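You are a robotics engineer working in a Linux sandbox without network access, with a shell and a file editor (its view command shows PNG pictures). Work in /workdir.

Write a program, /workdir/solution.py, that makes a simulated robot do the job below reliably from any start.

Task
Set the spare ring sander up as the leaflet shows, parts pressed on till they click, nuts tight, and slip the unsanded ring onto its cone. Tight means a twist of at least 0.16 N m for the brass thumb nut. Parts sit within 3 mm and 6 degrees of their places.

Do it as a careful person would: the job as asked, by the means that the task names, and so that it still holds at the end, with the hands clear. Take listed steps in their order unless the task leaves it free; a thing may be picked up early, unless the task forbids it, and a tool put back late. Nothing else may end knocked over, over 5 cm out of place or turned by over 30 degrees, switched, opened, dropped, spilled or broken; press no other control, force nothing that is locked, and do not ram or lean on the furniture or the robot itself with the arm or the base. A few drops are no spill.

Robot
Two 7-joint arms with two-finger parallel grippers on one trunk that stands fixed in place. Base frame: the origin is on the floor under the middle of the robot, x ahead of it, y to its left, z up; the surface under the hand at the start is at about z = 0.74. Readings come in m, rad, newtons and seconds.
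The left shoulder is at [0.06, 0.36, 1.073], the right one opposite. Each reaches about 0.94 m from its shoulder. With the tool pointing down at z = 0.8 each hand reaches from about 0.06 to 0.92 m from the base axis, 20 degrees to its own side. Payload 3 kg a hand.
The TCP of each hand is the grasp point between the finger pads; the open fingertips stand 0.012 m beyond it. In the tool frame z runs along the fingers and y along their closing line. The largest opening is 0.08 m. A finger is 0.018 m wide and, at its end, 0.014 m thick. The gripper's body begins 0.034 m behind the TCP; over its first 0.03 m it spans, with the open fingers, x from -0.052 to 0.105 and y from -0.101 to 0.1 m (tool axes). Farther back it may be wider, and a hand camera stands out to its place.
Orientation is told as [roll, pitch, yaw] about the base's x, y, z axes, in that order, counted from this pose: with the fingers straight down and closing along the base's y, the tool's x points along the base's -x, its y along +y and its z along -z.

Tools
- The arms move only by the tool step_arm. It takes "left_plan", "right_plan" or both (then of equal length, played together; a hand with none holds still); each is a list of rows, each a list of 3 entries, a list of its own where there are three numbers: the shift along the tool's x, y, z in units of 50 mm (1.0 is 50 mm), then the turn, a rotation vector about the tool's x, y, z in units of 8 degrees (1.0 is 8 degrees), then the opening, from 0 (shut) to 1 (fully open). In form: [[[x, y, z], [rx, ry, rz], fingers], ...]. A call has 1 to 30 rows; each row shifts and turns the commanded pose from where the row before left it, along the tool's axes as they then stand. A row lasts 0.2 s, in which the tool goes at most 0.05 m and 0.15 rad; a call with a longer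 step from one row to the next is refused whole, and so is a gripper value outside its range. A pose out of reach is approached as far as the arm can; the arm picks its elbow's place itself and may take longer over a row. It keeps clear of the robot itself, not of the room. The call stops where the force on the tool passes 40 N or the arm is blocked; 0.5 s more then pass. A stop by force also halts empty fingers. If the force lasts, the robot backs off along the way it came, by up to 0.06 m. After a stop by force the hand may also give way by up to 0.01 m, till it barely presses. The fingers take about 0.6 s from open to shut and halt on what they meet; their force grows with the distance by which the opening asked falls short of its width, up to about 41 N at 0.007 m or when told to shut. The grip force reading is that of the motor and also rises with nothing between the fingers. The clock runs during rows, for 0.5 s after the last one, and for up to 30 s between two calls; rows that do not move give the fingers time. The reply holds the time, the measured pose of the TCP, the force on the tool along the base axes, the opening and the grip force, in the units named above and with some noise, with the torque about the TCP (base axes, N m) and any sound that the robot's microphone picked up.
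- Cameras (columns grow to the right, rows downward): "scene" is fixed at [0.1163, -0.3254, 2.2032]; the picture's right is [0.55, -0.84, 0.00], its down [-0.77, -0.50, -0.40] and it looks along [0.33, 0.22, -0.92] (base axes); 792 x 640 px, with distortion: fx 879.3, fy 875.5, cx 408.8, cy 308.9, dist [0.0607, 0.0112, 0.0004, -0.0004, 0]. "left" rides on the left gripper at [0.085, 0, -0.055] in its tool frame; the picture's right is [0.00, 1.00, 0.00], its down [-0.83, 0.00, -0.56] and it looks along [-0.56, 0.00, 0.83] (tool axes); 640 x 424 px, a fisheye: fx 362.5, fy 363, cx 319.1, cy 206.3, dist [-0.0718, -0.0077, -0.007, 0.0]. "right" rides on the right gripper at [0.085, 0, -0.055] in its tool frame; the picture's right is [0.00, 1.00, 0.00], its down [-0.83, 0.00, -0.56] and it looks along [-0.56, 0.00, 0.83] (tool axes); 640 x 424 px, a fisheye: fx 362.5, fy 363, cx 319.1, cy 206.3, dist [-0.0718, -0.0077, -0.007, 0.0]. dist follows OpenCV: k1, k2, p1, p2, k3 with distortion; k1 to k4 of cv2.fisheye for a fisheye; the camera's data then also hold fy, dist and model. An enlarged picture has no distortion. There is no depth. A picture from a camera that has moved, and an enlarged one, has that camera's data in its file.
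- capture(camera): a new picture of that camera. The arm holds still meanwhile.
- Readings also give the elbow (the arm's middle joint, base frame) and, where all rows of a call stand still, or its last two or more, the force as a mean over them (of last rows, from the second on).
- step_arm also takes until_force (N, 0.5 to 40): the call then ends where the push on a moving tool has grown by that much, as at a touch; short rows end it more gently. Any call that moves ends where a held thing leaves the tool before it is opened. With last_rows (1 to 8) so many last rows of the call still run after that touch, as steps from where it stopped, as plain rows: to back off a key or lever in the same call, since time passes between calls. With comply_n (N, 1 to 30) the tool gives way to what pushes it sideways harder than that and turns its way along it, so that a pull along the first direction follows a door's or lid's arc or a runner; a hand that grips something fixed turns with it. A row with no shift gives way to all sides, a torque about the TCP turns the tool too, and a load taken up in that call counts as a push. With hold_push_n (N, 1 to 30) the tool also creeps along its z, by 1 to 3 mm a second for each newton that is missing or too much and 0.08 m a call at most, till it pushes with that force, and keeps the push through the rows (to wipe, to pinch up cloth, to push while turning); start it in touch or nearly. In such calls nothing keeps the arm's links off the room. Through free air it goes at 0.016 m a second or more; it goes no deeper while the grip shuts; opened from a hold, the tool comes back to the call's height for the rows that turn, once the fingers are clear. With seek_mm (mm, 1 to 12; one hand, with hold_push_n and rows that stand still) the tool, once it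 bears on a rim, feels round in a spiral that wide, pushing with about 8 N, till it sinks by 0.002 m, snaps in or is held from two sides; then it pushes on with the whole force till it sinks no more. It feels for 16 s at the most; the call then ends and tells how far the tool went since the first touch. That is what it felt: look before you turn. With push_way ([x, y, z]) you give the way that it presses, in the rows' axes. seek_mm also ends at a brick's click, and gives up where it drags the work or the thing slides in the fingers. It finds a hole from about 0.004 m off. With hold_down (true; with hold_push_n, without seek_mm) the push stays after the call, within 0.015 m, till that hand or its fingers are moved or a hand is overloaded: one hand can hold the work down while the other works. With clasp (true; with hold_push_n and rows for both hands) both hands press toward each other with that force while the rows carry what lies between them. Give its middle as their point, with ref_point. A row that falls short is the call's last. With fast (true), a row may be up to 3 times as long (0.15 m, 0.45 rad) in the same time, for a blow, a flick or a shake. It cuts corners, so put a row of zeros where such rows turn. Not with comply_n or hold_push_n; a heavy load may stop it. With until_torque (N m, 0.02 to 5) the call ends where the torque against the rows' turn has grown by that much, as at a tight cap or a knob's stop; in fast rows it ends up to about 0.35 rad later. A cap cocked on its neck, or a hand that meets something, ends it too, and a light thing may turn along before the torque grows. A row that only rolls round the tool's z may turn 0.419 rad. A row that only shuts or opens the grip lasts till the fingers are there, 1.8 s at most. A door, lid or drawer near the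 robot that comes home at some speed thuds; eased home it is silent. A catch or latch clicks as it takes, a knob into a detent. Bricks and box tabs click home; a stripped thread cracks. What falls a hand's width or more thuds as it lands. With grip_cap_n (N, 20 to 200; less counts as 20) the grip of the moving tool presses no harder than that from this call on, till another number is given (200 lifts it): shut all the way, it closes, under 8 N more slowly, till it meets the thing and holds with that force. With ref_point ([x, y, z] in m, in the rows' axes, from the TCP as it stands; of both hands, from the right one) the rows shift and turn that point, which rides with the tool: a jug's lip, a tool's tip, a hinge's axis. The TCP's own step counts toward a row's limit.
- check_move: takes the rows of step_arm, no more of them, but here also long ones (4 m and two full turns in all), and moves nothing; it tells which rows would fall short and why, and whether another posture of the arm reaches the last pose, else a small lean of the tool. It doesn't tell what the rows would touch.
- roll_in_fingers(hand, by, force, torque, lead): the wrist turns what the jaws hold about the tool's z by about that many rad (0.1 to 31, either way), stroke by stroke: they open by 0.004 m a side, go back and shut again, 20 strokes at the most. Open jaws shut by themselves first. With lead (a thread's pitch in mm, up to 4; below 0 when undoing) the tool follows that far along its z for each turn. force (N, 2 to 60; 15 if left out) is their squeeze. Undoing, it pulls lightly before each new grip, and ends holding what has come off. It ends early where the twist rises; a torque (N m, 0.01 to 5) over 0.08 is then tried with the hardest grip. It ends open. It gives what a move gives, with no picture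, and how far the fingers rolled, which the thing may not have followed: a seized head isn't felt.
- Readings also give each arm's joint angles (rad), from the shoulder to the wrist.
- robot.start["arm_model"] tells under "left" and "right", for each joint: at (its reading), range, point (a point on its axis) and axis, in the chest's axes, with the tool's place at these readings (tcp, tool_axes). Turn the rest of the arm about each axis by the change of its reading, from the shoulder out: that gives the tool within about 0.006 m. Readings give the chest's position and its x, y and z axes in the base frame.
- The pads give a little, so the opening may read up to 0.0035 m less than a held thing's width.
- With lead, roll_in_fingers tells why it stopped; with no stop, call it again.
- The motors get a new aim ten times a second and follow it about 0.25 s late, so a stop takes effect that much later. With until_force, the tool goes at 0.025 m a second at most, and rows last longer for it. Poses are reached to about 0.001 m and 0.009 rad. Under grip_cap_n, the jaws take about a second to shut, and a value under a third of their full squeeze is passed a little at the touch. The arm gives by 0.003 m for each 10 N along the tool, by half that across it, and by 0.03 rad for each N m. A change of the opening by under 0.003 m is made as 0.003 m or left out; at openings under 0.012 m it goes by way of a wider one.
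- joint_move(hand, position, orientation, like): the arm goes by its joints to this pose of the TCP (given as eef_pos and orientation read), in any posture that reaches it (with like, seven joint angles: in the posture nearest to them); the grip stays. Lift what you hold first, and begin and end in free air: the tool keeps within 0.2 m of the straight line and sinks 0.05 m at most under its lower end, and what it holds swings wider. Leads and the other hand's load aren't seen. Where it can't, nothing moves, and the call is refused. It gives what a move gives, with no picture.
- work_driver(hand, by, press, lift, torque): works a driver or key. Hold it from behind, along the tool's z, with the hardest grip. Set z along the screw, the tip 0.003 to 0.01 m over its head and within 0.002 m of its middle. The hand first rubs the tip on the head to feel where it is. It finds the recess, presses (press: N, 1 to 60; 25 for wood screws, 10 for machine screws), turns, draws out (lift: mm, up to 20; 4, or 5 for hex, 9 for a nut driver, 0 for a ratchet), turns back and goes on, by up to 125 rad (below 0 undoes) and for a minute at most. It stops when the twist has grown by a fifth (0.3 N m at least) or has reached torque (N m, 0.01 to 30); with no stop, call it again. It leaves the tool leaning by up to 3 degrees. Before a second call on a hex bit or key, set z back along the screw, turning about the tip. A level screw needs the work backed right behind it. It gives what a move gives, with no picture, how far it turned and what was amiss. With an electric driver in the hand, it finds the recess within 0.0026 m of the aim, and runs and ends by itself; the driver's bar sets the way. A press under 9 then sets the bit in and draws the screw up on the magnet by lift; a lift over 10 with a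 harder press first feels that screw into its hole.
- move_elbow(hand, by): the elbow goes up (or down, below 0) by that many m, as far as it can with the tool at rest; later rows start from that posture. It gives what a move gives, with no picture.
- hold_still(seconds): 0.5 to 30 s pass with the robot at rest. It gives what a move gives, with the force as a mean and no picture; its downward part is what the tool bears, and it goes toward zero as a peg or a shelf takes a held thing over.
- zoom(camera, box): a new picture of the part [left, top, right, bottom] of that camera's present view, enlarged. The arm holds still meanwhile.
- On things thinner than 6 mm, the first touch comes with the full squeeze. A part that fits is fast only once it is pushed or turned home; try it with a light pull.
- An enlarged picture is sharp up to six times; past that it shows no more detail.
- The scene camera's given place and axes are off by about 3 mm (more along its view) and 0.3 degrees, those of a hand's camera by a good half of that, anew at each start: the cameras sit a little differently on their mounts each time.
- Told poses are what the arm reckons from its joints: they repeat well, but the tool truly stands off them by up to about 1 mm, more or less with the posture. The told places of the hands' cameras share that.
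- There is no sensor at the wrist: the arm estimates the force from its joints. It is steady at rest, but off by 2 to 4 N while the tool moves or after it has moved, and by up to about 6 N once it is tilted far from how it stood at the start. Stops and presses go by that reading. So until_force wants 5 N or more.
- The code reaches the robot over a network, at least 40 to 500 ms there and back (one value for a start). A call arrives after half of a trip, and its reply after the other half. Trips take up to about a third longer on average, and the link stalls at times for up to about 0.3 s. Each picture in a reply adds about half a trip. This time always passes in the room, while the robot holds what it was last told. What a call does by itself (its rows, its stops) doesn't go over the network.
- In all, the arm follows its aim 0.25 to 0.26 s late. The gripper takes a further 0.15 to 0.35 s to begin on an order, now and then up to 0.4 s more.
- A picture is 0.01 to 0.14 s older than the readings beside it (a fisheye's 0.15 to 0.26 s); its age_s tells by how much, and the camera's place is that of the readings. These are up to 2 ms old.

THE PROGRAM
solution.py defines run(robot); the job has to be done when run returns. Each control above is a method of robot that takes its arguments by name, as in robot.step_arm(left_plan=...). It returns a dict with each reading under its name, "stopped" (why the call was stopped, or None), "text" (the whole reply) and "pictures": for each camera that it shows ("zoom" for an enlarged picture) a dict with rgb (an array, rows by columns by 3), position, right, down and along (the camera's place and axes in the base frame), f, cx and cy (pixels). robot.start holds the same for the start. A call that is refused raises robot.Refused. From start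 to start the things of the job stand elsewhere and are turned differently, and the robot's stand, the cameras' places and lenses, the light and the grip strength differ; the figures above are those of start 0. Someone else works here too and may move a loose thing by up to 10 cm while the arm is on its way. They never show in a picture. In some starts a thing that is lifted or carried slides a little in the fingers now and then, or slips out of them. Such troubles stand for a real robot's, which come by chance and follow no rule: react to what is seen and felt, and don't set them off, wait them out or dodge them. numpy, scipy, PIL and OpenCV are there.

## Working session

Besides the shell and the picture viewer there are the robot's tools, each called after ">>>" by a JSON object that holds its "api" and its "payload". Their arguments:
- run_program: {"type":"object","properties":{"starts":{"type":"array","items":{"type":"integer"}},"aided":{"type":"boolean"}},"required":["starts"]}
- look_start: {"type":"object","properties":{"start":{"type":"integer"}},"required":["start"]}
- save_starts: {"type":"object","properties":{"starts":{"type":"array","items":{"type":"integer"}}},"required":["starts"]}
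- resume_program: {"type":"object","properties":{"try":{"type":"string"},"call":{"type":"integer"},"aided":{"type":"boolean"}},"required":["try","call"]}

Start 0 reads:
time_s: 0.0
left_eef_pos: [0.6279, 0.2525, 1.0814]
left_orientation: [0.0, 0.0, 0.002]
left_ft_force: [0.0, 0.0, 0.0]
left_ft_torque: [0.0, 0.0, 0.0]
left_opening: 0.0799
left_gripper_force: 0.0
left_joint angles: [0.134, 0.082, 0.054, 1.937, -0.005, 1.121, 0.192]
left_elbow: [0.1671, 0.3411, 1.381]
right_eef_pos: [0.561, -0.2392, 1.1237]
right_orientation: [0.0, 0.0, 0.0]
right_ft_force: [0.0, 0.0, 0.0]
right_ft_torque: [0.0, 0.0, 0.0]
right_opening: 0.0799
right_gripper_force: 0.0
right_joint angles: [0.129, -0.133, 0.103, 2.084, 0.016, 1.189, 0.225]
right_elbow: [0.098, -0.3472, 1.3969]
chest position: [0.0001, 0.0, 1.0731]
chest axes: [[1.0, 0.0, 0.0], [0.0, 1.0, 0.0], [0.0, 0.0, 1.0]]
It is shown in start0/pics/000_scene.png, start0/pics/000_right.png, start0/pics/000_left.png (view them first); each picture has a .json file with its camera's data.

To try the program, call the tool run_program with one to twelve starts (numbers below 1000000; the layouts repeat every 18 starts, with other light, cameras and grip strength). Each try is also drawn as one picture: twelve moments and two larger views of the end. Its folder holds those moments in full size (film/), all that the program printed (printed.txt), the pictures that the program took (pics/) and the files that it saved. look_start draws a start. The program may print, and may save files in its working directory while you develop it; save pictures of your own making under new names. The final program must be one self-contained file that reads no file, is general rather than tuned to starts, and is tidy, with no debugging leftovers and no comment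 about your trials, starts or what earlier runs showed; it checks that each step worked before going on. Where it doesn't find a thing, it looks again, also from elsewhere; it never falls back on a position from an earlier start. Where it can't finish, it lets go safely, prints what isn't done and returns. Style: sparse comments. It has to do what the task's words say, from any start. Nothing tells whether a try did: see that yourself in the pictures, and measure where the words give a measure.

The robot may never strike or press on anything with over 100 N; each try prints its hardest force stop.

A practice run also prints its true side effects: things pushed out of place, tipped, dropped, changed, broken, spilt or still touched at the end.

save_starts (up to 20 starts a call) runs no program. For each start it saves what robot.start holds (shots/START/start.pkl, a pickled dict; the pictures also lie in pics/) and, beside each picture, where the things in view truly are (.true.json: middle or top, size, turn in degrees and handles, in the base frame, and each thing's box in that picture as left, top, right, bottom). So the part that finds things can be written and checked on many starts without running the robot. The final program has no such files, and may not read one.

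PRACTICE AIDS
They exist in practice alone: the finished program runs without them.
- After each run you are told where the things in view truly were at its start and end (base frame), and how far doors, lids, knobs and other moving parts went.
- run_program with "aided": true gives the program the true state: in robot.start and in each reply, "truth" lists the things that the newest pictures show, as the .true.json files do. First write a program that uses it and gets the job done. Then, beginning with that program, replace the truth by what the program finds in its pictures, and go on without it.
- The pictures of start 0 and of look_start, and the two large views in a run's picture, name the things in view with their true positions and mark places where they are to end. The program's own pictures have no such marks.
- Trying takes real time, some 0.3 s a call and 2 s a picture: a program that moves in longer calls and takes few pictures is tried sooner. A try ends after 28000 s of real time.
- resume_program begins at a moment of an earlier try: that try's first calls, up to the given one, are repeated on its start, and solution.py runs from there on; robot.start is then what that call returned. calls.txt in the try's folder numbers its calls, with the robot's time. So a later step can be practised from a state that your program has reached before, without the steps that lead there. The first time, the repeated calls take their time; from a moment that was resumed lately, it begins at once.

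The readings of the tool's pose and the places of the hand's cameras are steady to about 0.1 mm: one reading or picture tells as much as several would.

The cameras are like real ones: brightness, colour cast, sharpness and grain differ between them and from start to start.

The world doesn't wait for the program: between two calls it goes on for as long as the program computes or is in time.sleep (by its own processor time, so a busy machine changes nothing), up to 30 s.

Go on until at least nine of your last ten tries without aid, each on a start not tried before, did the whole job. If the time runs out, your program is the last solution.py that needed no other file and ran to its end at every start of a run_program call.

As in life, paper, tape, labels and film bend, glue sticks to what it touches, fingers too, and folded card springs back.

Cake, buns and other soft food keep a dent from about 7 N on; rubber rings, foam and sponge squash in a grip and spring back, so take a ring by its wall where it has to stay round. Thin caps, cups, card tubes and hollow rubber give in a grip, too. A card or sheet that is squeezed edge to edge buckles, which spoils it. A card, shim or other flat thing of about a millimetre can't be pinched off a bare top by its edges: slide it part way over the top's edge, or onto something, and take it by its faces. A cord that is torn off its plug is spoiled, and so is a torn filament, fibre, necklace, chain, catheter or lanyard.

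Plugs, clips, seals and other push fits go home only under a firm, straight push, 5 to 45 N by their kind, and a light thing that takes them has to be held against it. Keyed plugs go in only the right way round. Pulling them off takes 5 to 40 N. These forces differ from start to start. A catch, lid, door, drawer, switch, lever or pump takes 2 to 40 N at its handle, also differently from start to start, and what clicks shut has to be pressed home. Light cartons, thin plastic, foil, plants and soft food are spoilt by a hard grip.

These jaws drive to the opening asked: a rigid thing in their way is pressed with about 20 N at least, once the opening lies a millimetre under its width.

```bash
cd /workdir; ls -laR . | head -50; for f in start0/pics/*.json; do echo $f; cat $f; echo; done
```

```text
.:
total 16
drwxr-xr-x  4 agent agent 4096 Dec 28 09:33 .
drwxr-xr-x 22 root  root  4096 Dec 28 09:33 ..
drwxr-xr-x  2 agent agent 4096 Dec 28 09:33 pics
drwxr-xr-x  3 agent agent 4096 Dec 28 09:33 start0

./pics:
total 8
drwxr-xr-x 2 agent agent 4096 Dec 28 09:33 .
drwxr-xr-x 4 agent agent 4096 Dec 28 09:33 ..

./start0:
total 12
drwxr-xr-x 3 agent agent 4096 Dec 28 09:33 .
drwxr-xr-x 4 agent agent 4096 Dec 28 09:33 ..
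drwxr-xr-x 2 agent agent 4096 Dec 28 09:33 pics

./start0/pics:
total 1552
drwxr-xr-x 2 agent agent   4096 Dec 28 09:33 .
drwxr-xr-x 3 agent agent   4096 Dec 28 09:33 ..
-rw-r--r-- 1 agent agent    270 Jan  1  1970 000_left.json
-rw-r--r-- 1 agent agent 342591 Jan  1  1970 000_left.png
-rw-r--r-- 1 agent agent    272 Jan  1  1970 000_right.json
-rw-r--r-- 1 agent agent 402714 Jan  1  1970 000_right.png
-rw-r--r-- 1 agent agent    275 Jan  1  1970 000_scene.json
-rw-r--r-- 1 agent agent 815541 Jan  1  1970 000_scene.png
start0/pics/000_left.json
{"position": [0.5436, 0.2522, 1.1364], "right": [-0.0028, 1.0, -0.0018], "down": [0.8267, 0.0033, 0.5626], "along": [0.5626, 0.0001, -0.8267], "f": 362.5, "cx": 319.1, "cy": 206.3, "fy": 363.0, "dist": [-0.0718, -0.0077, -0.007, 0.0], "model": "fisheye", "age_s": 0.165}
start0/pics/000_right.json
{"position": [0.4761, -0.2393, 1.1785], "right": [-0.0013, 1.0, -0.0012], "down": [0.8267, 0.0018, 0.5628], "along": [0.5627, -0.0002, -0.8267], "f": 362.5, "cx": 319.1, "cy": 206.3, "fy": 363.0, "dist": [-0.0718, -0.0077, -0.007, 0.0], "model": "fisheye", "age_s": 0.214}
start0/pics/000_scene.json
{"position": [0.1163, -0.3254, 2.2032], "right": [0.5487, -0.836, 0.0], "down": [-0.7677, -0.5038, -0.396], "along": [0.3311, 0.2173, -0.9182], "f": 879.3, "cx": 408.8, "cy": 308.9, "fy": 875.5, "dist": [0.0607, 0.0112, 0.0004, -0.0004, 0], "model": "radial", "age_s": 0.092}
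```

View /workdir/start0/pics/000_scene.png

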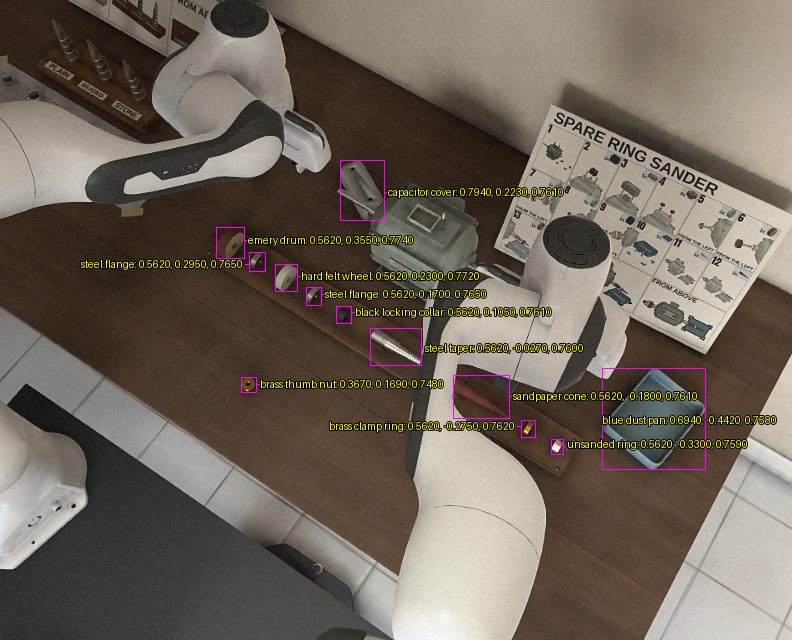

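View /workdir/start0/pics/000_right.png

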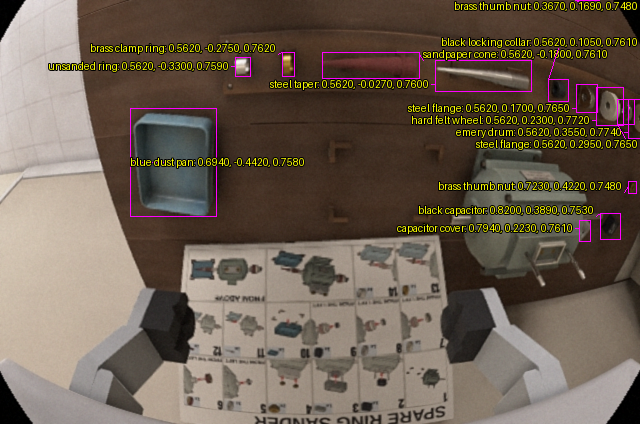

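View /workdir/start0/pics/000_left.png

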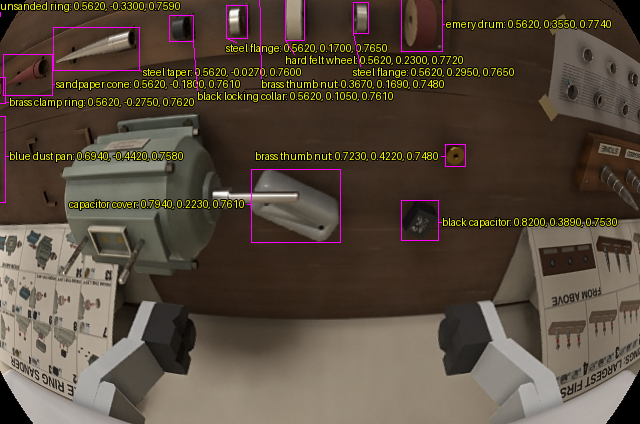

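>>> {"api": "save_starts", "payload": {"starts": [0,1,2,3,4,5,6,7,8,9,10,11,12,13,14,15,16,17]}}

```text
shots/0: start.pkl, pics/000_scene.true.json, pics/000_right.true.json, pics/000_left.true.json
shots/1: start.pkl, pics/000_scene.true.json, pics/000_right.true.json, pics/000_left.true.json
shots/2: start.pkl, pics/000_scene.true.json, pics/000_right.true.json, pics/000_left.true.json
shots/3: start.pkl, pics/000_scene.true.json, pics/000_right.true.json, pics/000_left.true.json
shots/4: start.pkl, pics/000_scene.true.json, pics/000_right.true.json, pics/000_left.true.json
shots/5: start.pkl, pics/000_scene.true.json, pics/000_right.true.json, pics/000_left.true.json
shots/6: start.pkl, pics/000_scene.true.json, pics/000_right.true.json, pics/000_left.true.json
shots/7: start.pkl, pics/000_scene.true.json, pics/000_right.true.json, pics/000_left.true.json
shots/8: start.pkl, pics/000_scene.true.json, pics/000_right.true.json, pics/000_left.true.json
shots/9: start.pkl, pics/000_scene.true.json, pics/000_right.true.json, pics/000_left.true.json
shots/10: start.pkl, pics/000_scene.true.json, pics/000_right.true.json, pics/000_left.true.json
shots/11: start.pkl, pics/000_scene.true.json, pics/000_right.true.json, pics/000_left.true.json
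shots/12: start.pkl, pics/000_scene.true.json, pics/000_right.true.json, pics/000_left.true.json
shots/13: start.pkl, pics/000_scene.true.json, pics/000_right.true.json, pics/000_left.true.json
shots/14: start.pkl, pics/000_scene.true.json, pics/000_right.true.json, pics/000_left.true.json
shots/15: start.pkl, pics/000_scene.true.json, pics/000_right.true.json, pics/000_left.true.json
shots/16: start.pkl, pics/000_scene.true.json, pics/000_right.true.json, pics/000_left.true.json
shots/17: start.pkl, pics/000_scene.true.json, pics/000_right.true.json, pics/000_left.true.json
```

```bash
cd /workdir; nproc; free -g; python3 -c "import cv2, scipy, numpy, PIL; print(cv2.__version__, scipy.__version__, numpy.__version__, PIL.__version__)"; python3 --version; pip list 2>/dev/null | head -50
```

```text
2
               total        used        free      shared  buff/cache   available
Mem:               3           0           3           0           0           3
Swap:              0           0           0
4.12.0 1.16.1 2.3.5 12.3.0
Python 3.13.15
```

```bash
cd /workdir; ls -R shots/0; python3 - <<'E'
import json,pickle
for c in ['scene','left','right']:
    d=json.load(open(f'shots/0/pics/000_{c}.true.json'))
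    print(c)
    print(json.dumps(d)[:6000])
s=pickle.load(open('shots/0/start.pkl','rb'))
for k,v in s.items():
    if k=='pictures':
        for c,p in v.items(): print(c,{a:(b if a!='rgb' else b.shape) for a,b in p.items()})
    else: print(k,repr(v))
E
```

```text
shots/0:
pics
start.pkl

shots/0/pics:
000_left.json
000_left.png
000_left.true.json
000_right.json
000_right.png
000_right.true.json
000_scene.json
000_scene.png
000_scene.true.json
scene
{"time_s": 0.0, "things": [{"name": "blue dust pan", "centre": [0.694, -0.442, 0.758], "size": [0.14, 0.11, 0.036], "yaw": -9.0, "tilt": 0, "foot_top_z": [0.74, 0.776], "box": [602, 368, 705, 469]}, {"name": "unsanded ring", "centre": [0.562, -0.33, 0.759], "size": [0.022, 0.022, 0.012], "yaw": 90.0, "tilt": 90, "foot_top_z": [0.748, 0.77], "box": [551, 439, 563, 454]}, {"name": "steel flange", "centre": [0.562, 0.17, 0.765], "size": [0.033, 0.033, 0.01], "yaw": -90.0, "tilt": 90, "foot_top_z": [0.748, 0.781], "box": [306, 287, 321, 305]}, {"name": "emery drum", "centre": [0.562, 0.355, 0.774], "size": [0.053, 0.053, 0.02], "yaw": -90.0, "tilt": 90, "foot_top_z": [0.748, 0.801], "box": [216, 227, 244, 258]}, {"name": "hard felt wheel", "centre": [0.562, 0.23, 0.772], "size": [0.047, 0.047, 0.014], "yaw": -90.0, "tilt": 90, "foot_top_z": [0.748, 0.795], "box": [275, 264, 297, 291]}, {"name": "steel flange", "centre": [0.562, 0.295, 0.765], "size": [0.033, 0.033, 0.01], "yaw": -90.0, "tilt": 90, "foot_top_z": [0.748, 0.781], "box": [249, 252, 265, 271]}, {"name": "capacitor cover", "centre": [0.794, 0.223, 0.761], "size": [0.108, 0.047, 0.042], "yaw": 61.0, "tilt": 0, "foot_top_z": [0.74, 0.782], "box": [340, 160, 384, 220]}, {"name": "steel taper", "centre": [0.562, -0.027, 0.76], "size": [0.023, 0.023, 0.135], "yaw": -118.0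, "tilt": 90, "foot_top_z": [0.748, 0.771], "box": [370, 328, 421, 365]}, {"name": "sandpaper cone", "centre": [0.562, -0.18, 0.761], "size": [0.027, 0.027, 0.11], "yaw": 90.0, "tilt": 90, "foot_top_z": [0.748, 0.775], "box": [453, 375, 509, 418]}, {"name": "brass clamp ring", "centre": [0.562, -0.275, 0.762], "size": [0.028, 0.028, 0.009], "yaw": -180.0, "tilt": 90, "foot_top_z": [0.748, 0.776], "box": [521, 420, 535, 437]}, {"name": "black locking collar", "centre": [0.562, 0.105, 0.761], "size": [0.026, 0.026, 0.014], "yaw": 0.0, "tilt": 90, "foot_top_z": [0.748, 0.774], "box": [336, 306, 351, 323]}, {"name": "black capacitor", "centre": [0.82, 0.389, 0.753], "size": [0.04, 0.026, 0.032], "yaw": -22.0, "tilt": 90, "foot_top_z": [0.74, 0.766]}, {"name": "brass thumb nut", "centre": [0.723, 0.422, 0.748], "size": [0.023, 0.023, 0.016], "yaw": 116.0, "tilt": 0, "foot_top_z": [0.74, 0.756]}, {"name": "brass thumb nut", "centre": [0.367, 0.169, 0.748], "size": [0.023, 0.023, 0.016], "yaw": 14.0, "tilt": 0, "foot_top_z": [0.74, 0.756], "box": [241, 377, 256, 392]}]}
left
{"time_s": 0.0, "things": [{"name": "blue dust pan", "centre": [0.694, -0.442, 0.758], "size": [0.14, 0.11, 0.036], "yaw": -9.0, "tilt": 0, "foot_top_z": [0.74, 0.776], "box": [-42, 116, 5, 202]}, {"name": "unsanded ring", "centre": [0.562, -0.33, 0.759], "size": [0.022, 0.022, 0.012], "yaw": 90.0, "tilt": 90, "foot_top_z": [0.748, 0.77], "box": [-21, 87, -8, 107]}, {"name": "steel flange", "centre": [0.562, 0.17, 0.765], "size": [0.033, 0.033, 0.01], "yaw": -90.0, "tilt": 90, "foot_top_z": [0.748, 0.781], "box": [226, 5, 247, 38]}, {"name": "emery drum", "centre": [0.562, 0.355, 0.774], "size": [0.053, 0.053, 0.02], "yaw": -90.0, "tilt": 90, "foot_top_z": [0.748, 0.801], "box": [401, -3, 442, 51]}, {"name":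 "hard felt wheel", "centre": [0.562, 0.23, 0.772], "size": [0.047, 0.047, 0.014], "yaw": -90.0, "tilt": 90, "foot_top_z": [0.748, 0.795], "box": [285, -4, 304, 40]}, {"name": "steel flange", "centre": [0.562, 0.295, 0.765], "size": [0.033, 0.033, 0.01], "yaw": -90.0, "tilt": 90, "foot_top_z": [0.748, 0.781], "box": [353, 2, 368, 33]}, {"name": "capacitor cover", "centre": [0.794, 0.223, 0.761], "size": [0.108, 0.047, 0.042], "yaw": 61.0, "tilt": 0, "foot_top_z": [0.74, 0.782], "box": [251, 169, 340, 242]}, {"name": "steel taper", "centre": [0.562, -0.027, 0.76], "size": [0.023, 0.023, 0.135], "yaw": -118.0, "tilt": 90, "foot_top_z": [0.748, 0.771], "box": [53, 27, 139, 70]}, {"name": "sandpaper cone", "centre": [0.562, -0.18, 0.761], "size": [0.027, 0.027, 0.11], "yaw": 90.0, "tilt": 90, "foot_top_z": [0.748, 0.775], "box": [3, 54, 52, 95]}, {"name": "brass clamp ring", "centre": [0.562, -0.275, 0.762], "size": [0.028, 0.028, 0.009], "yaw": -180.0, "tilt": 90, "foot_top_z": [0.748, 0.776], "box": [-12, 77, 5, 103]}, {"name": "black locking collar", "centre": [0.562, 0.105, 0.761], "size": [0.026, 0.026, 0.014], "yaw": 0.0, "tilt": 90, "foot_top_z": [0.748, 0.774], "box": [169, 15, 193, 41]}, {"name": "black capacitor", "centre": [0.82, 0.389, 0.753], "size": [0.04, 0.026, 0.032], "yaw": -22.0, "tilt": 90, "foot_top_z": [0.74, 0.766], "box": [401, 200, 438, 240]}, {"name": "brass thumb nut", "centre": [0.723, 0.422, 0.748], "size": [0.023, 0.023, 0.016], "yaw": 116.0, "tilt": 0, "foot_top_z": [0.74, 0.756], "box": [445, 144, 465, 166]}, {"name": "brass thumb nut", "centre": [0.367, 0.169, 0.748], "size": [0.023, 0.023, 0.016], "yaw": 14.0, "tilt": 0, "foot_top_z": [0.74, 0.756], "box": [225, -132, 257, -112]}]}
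right
{"time_s": 0.0, "things": [{"name": "blue dust pan", "centre": [0.694, -0.442, 0.758], "size": [0.14, 0.11, 0.036], "yaw": -9.0, "tilt": 0, "foot_top_z": [0.74, 0.776], "box": [130, 108, 216, 216]}, {"name": "unsanded ring", "centre": [0.562, -0.33, 0.759], "size": [0.022, 0.022, 0.012], "yaw": 90.0, "tilt": 90, "foot_top_z": [0.748, 0.77], "box": [235, 57, 250, 76]}, {"name": "steel flange", "centre": [0.562, 0.17, 0.765], "size": [0.033, 0.033, 0.01], "yaw": -90.0, "tilt": 90, "foot_top_z": [0.748, 0.781], "box": [576, 84, 597, 112]}, {"name": "emery drum", "centre": [0.562, 0.355, 0.774], "size": [0.053, 0.053, 0.02], "yaw": -90.0, "tilt": 90, "foot_top_z": [0.748, 0.801], "box": [628, 99, 655, 138]}, {"name": "hard felt wheel", "centre": [0.562, 0.23, 0.772], "size": [0.047, 0.047, 0.014], "yaw": -90.0, "tilt": 90, "foot_top_z": [0.748, 0.795], "box": [596, 87, 623, 125]}, {"name": "steel flange", "centre": [0.562, 0.295, 0.765], "size": [0.033, 0.033, 0.01], "yaw": -90.0, "tilt": 90, "foot_top_z": [0.748, 0.781], "box": [617, 99, 634, 124]}, {"name": "capacitor cover", "centre": [0.794, 0.223, 0.761], "size": [0.108, 0.047, 0.042], "yaw": 61.0, "tilt": 0, "foot_top_z": [0.74, 0.782], "box": [579, 220, 590, 241]}, {"name": "steel taper", "centre": [0.562, -0.027, 0.76], "size": [0.023, 0.023, 0.135], "yaw": -118.0, "tilt": 90, "foot_top_z": [0.748, 0.771], "box": [435, 60, 531, 91]}, {"name": "sandpaper cone", "centre": [0.562, -0.18, 0.761], "size": [0.027, 0.027, 0.11], "yaw": 90.0, "tilt": 90, "foot_top_z": [0.748, 0.775], "box": [322, 52, 419, 78]}, {"name": "brass clamp ring", "centre": [0.562, -0.275, 0.762], "size": [0.028, 0.028, 0.009], "yaw": -180.0, "tilt": 90, "foot_top_z": [0.748, 0.776], "box": [282, 52, 294, 76]}, {"name": "black locking collar",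 "centre": [0.562, 0.105, 0.761], "size": [0.026, 0.026, 0.014], "yaw": 0.0, "tilt": 90, "foot_top_z": [0.748, 0.774], "box": [548, 79, 568, 101]}, {"name": "black capacitor", "centre": [0.82, 0.389, 0.753], "size": [0.04, 0.026, 0.032], "yaw": -22.0, "tilt": 90, "foot_top_z": [0.74, 0.766], "box": [600, 213, 620, 239]}, {"name": "brass thumb nut", "centre": [0.723, 0.422, 0.748], "size": [0.023, 0.023, 0.016], "yaw": 116.0, "tilt": 0, "foot_top_z": [0.74, 0.756], "box": [628, 181, 636, 193]}, {"name": "brass thumb nut", "centre": [0.367, 0.169, 0.748], "size": [0.023, 0.023, 0.016], "yaw": 14.0, "tilt": 0, "foot_top_z": [0.74, 0.756], "box": [575, -27, 599, 0]}]}
stopped None
text 'time_s: 0.0\nleft_eef_pos: [0.6279, 0.2525, 1.0814]\nleft_orientation: [0.0, 0.0, 0.002]\nleft_ft_force: [0.0, 0.0, 0.0]\nleft_ft_torque: [0.0, 0.0, 0.0]\nleft_opening: 0.0799\nleft_gripper_force: 0.0\nleft_joint angles: [0.134, 0.082, 0.054, 1.937, -0.005, 1.121, 0.192]\nleft_elbow: [0.1671, 0.3411, 1.381]\nright_eef_pos: [0.561, -0.2392, 1.1237]\nright_orientation: [0.0, 0.0, 0.0]\nright_ft_force: [0.0, 0.0, 0.0]\nright_ft_torque: [0.0, 0.0, 0.0]\nright_opening: 0.0799\nright_gripper_force: 0.0\nright_joint angles: [0.129, -0.133, 0.103, 2.084, 0.016, 1.189, 0.225]\nright_elbow: [0.098, -0.3472, 1.3969]\nchest position: [0.0001, 0.0, 1.0731]\nchest axes: [[1.0, 0.0, 0.0], [0.0, 1.0, 0.0], [0.0, 0.0, 1.0]]'
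time_s 0.0
left_eef_pos [0.6279, 0.2525, 1.0814]
left_orientation [0.0, 0.0, 0.002]
left_ft_force [0.0, 0.0, 0.0]
left_ft_torque [0.0, 0.0, 0.0]
left_opening 0.0799
left_gripper_force 0.0
left_joint angles [0.134, 0.082, 0.054, 1.937, -0.005, 1.121, 0.192]
left_elbow [0.1671, 0.3411, 1.381]
right_eef_pos [0.561, -0.2392, 1.1237]
right_orientation [0.0, 0.0, 0.0]
right_ft_force [0.0, 0.0, 0.0]
right_ft_torque [0.0, 0.0, 0.0]
right_opening 0.0799
right_gripper_force 0.0
right_joint angles [0.129, -0.133, 0.103, 2.084, 0.016, 1.189, 0.225]
right_elbow [0.098, -0.3472, 1.3969]
chest position [0.0001, 0.0, 1.0731]
chest axes [[1.0, 0.0, 0.0], [0.0, 1.0, 0.0], [0.0, 0.0, 1.0]]
scene {'position': array([ 0.1163, -0.3254,  2.2032]), 'right': array([ 0.5487, -0.836 ,  0.    ]), 'down': array([-0.7677, -0.5038, -0.396 ]), 'along': array([ 0.3311,  0.2173, -0.9182]), 'f': 879.3, 'cx': 408.8, 'cy': 308.9, 'fy': 875.5, 'dist': array([ 0.0607,  0.0112,  0.0004, -0.0004,  0.    ]), 'model': 'radial', 'age_s': 0.092, 'rgb': (640, 792, 3)}
right {'position': array([ 0.4761, -0.2393,  1.1785]), 'right': array([-0.0013,  1.    , -0.0012]), 'down': array([0.8267, 0.0018, 0.5628]), 'along': array([ 5.627e-01, -2.000e-04, -8.267e-01]), 'f': 362.5, 'cx': 319.1, 'cy': 206.3, 'fy': 363.0, 'dist': array([-0.0718, -0.0077, -0.007 ,  0.    ]), 'model': 'fisheye', 'age_s': 0.214, 'rgb': (424, 640, 3)}
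left {'position': array([0.5436, 0.2522, 1.1364]), 'right': array([-0.0028,  1.    , -0.0018]), 'down': array([0.8267, 0.0033, 0.5626]), 'along': array([ 5.626e-01,  1.000e-04, -8.267e-01]), 'f': 362.5, 'cx': 319.1, 'cy': 206.3, 'fy': 363.0, 'dist': array([-0.0718, -0.0077, -0.007 ,  0.    ]), 'model': 'fisheye', 'age_s': 0.165, 'rgb': (424, 640, 3)}
arm_model {'left': {'at': [0.13369, 0.08273, 0.0548, 1.93819, -0.00436, 1.1205, 0.19164], 'range': [[-2.86234, 2.86234], [-1.72788, 1.72788], [-2.86234, 2.86234], [0.10472, 3.03687], [-2.86234, 2.86234], [-0.57596, 3.12414], [-3.64774, 2.07694]], 'point': [[0.06, 0.36, 0.0], [0.06, 0.36, 0.0], [0.0859, 0.3565, 0.3149], [0.1666, 0.3411, 0.3081], [0.5415, 0.2692, 0.2154], [0.5415, 0.2692, 0.2154], [0.6279, 0.2525, 0.1084]], 'axis': [[0.0, 0.0, -1.0], [0.1334, 0.9911, 0.0], [-0.0819, 0.011, -0.9966], [0.1873, 0.9823, -0.0045], [-0.8842, 0.1706, 0.4349], [0.1892, 0.9819, -0.0006], [-0.0002, 0.0006, 1.0]], 'slides': [False, False, False, False, False, False, False], 'tcp': [0.6279, 0.2524, 0.0084], 'tool_axes': [[-1.0, -0.0013, -0.0002], [-0.0013, 1.0, -0.0006], [0.0002, -0.0006, -1.0]]}, 'right': {'at': [0.12846, -0.1323, 0.10297, 2.08392, 0.01484, 1.18909, 0.22515], 'range': [[-2.86234, 2.86234], [-1.72788, 1.72788], [-2.86234, 2.86234], [0.10472, 3.03687], [-2.86234, 2.86234], [-0.57596, 3.12414], [-3.64774, 2.07694]], 'point': [[0.06, -0.36, 0.0], [0.06, -0.36, 0.0], [0.0187, -0.3653, 0.3132], [0.0983, -0.3465, 0.3241], [0.4753, -0.2589, 0.2576], [0.4753, -0.2589, 0.2576], [0.5611, -0.2393, 0.1506]], 'axis': [[0.0, 0.0, 1.0], [-0.1281, 0.9918, 0.0], [-0.1308, -0.0169, 0.9913], [-0.2285, 0.9735, -0.0136], [0.9047, 0.2071, -0.3724], [-0.2231, 0.9748, 0.0002], [0.0001, 0.0003, -1.0]], 'slides': [False, False, False, False, False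, False, False], 'tcp': [0.5611, -0.2393, 0.0506], 'tool_axes': [[-1.0, 0.0002, -0.0001], [0.0002, 1.0, 0.0003], [0.0001, 0.0003, -1.0]]}}
```

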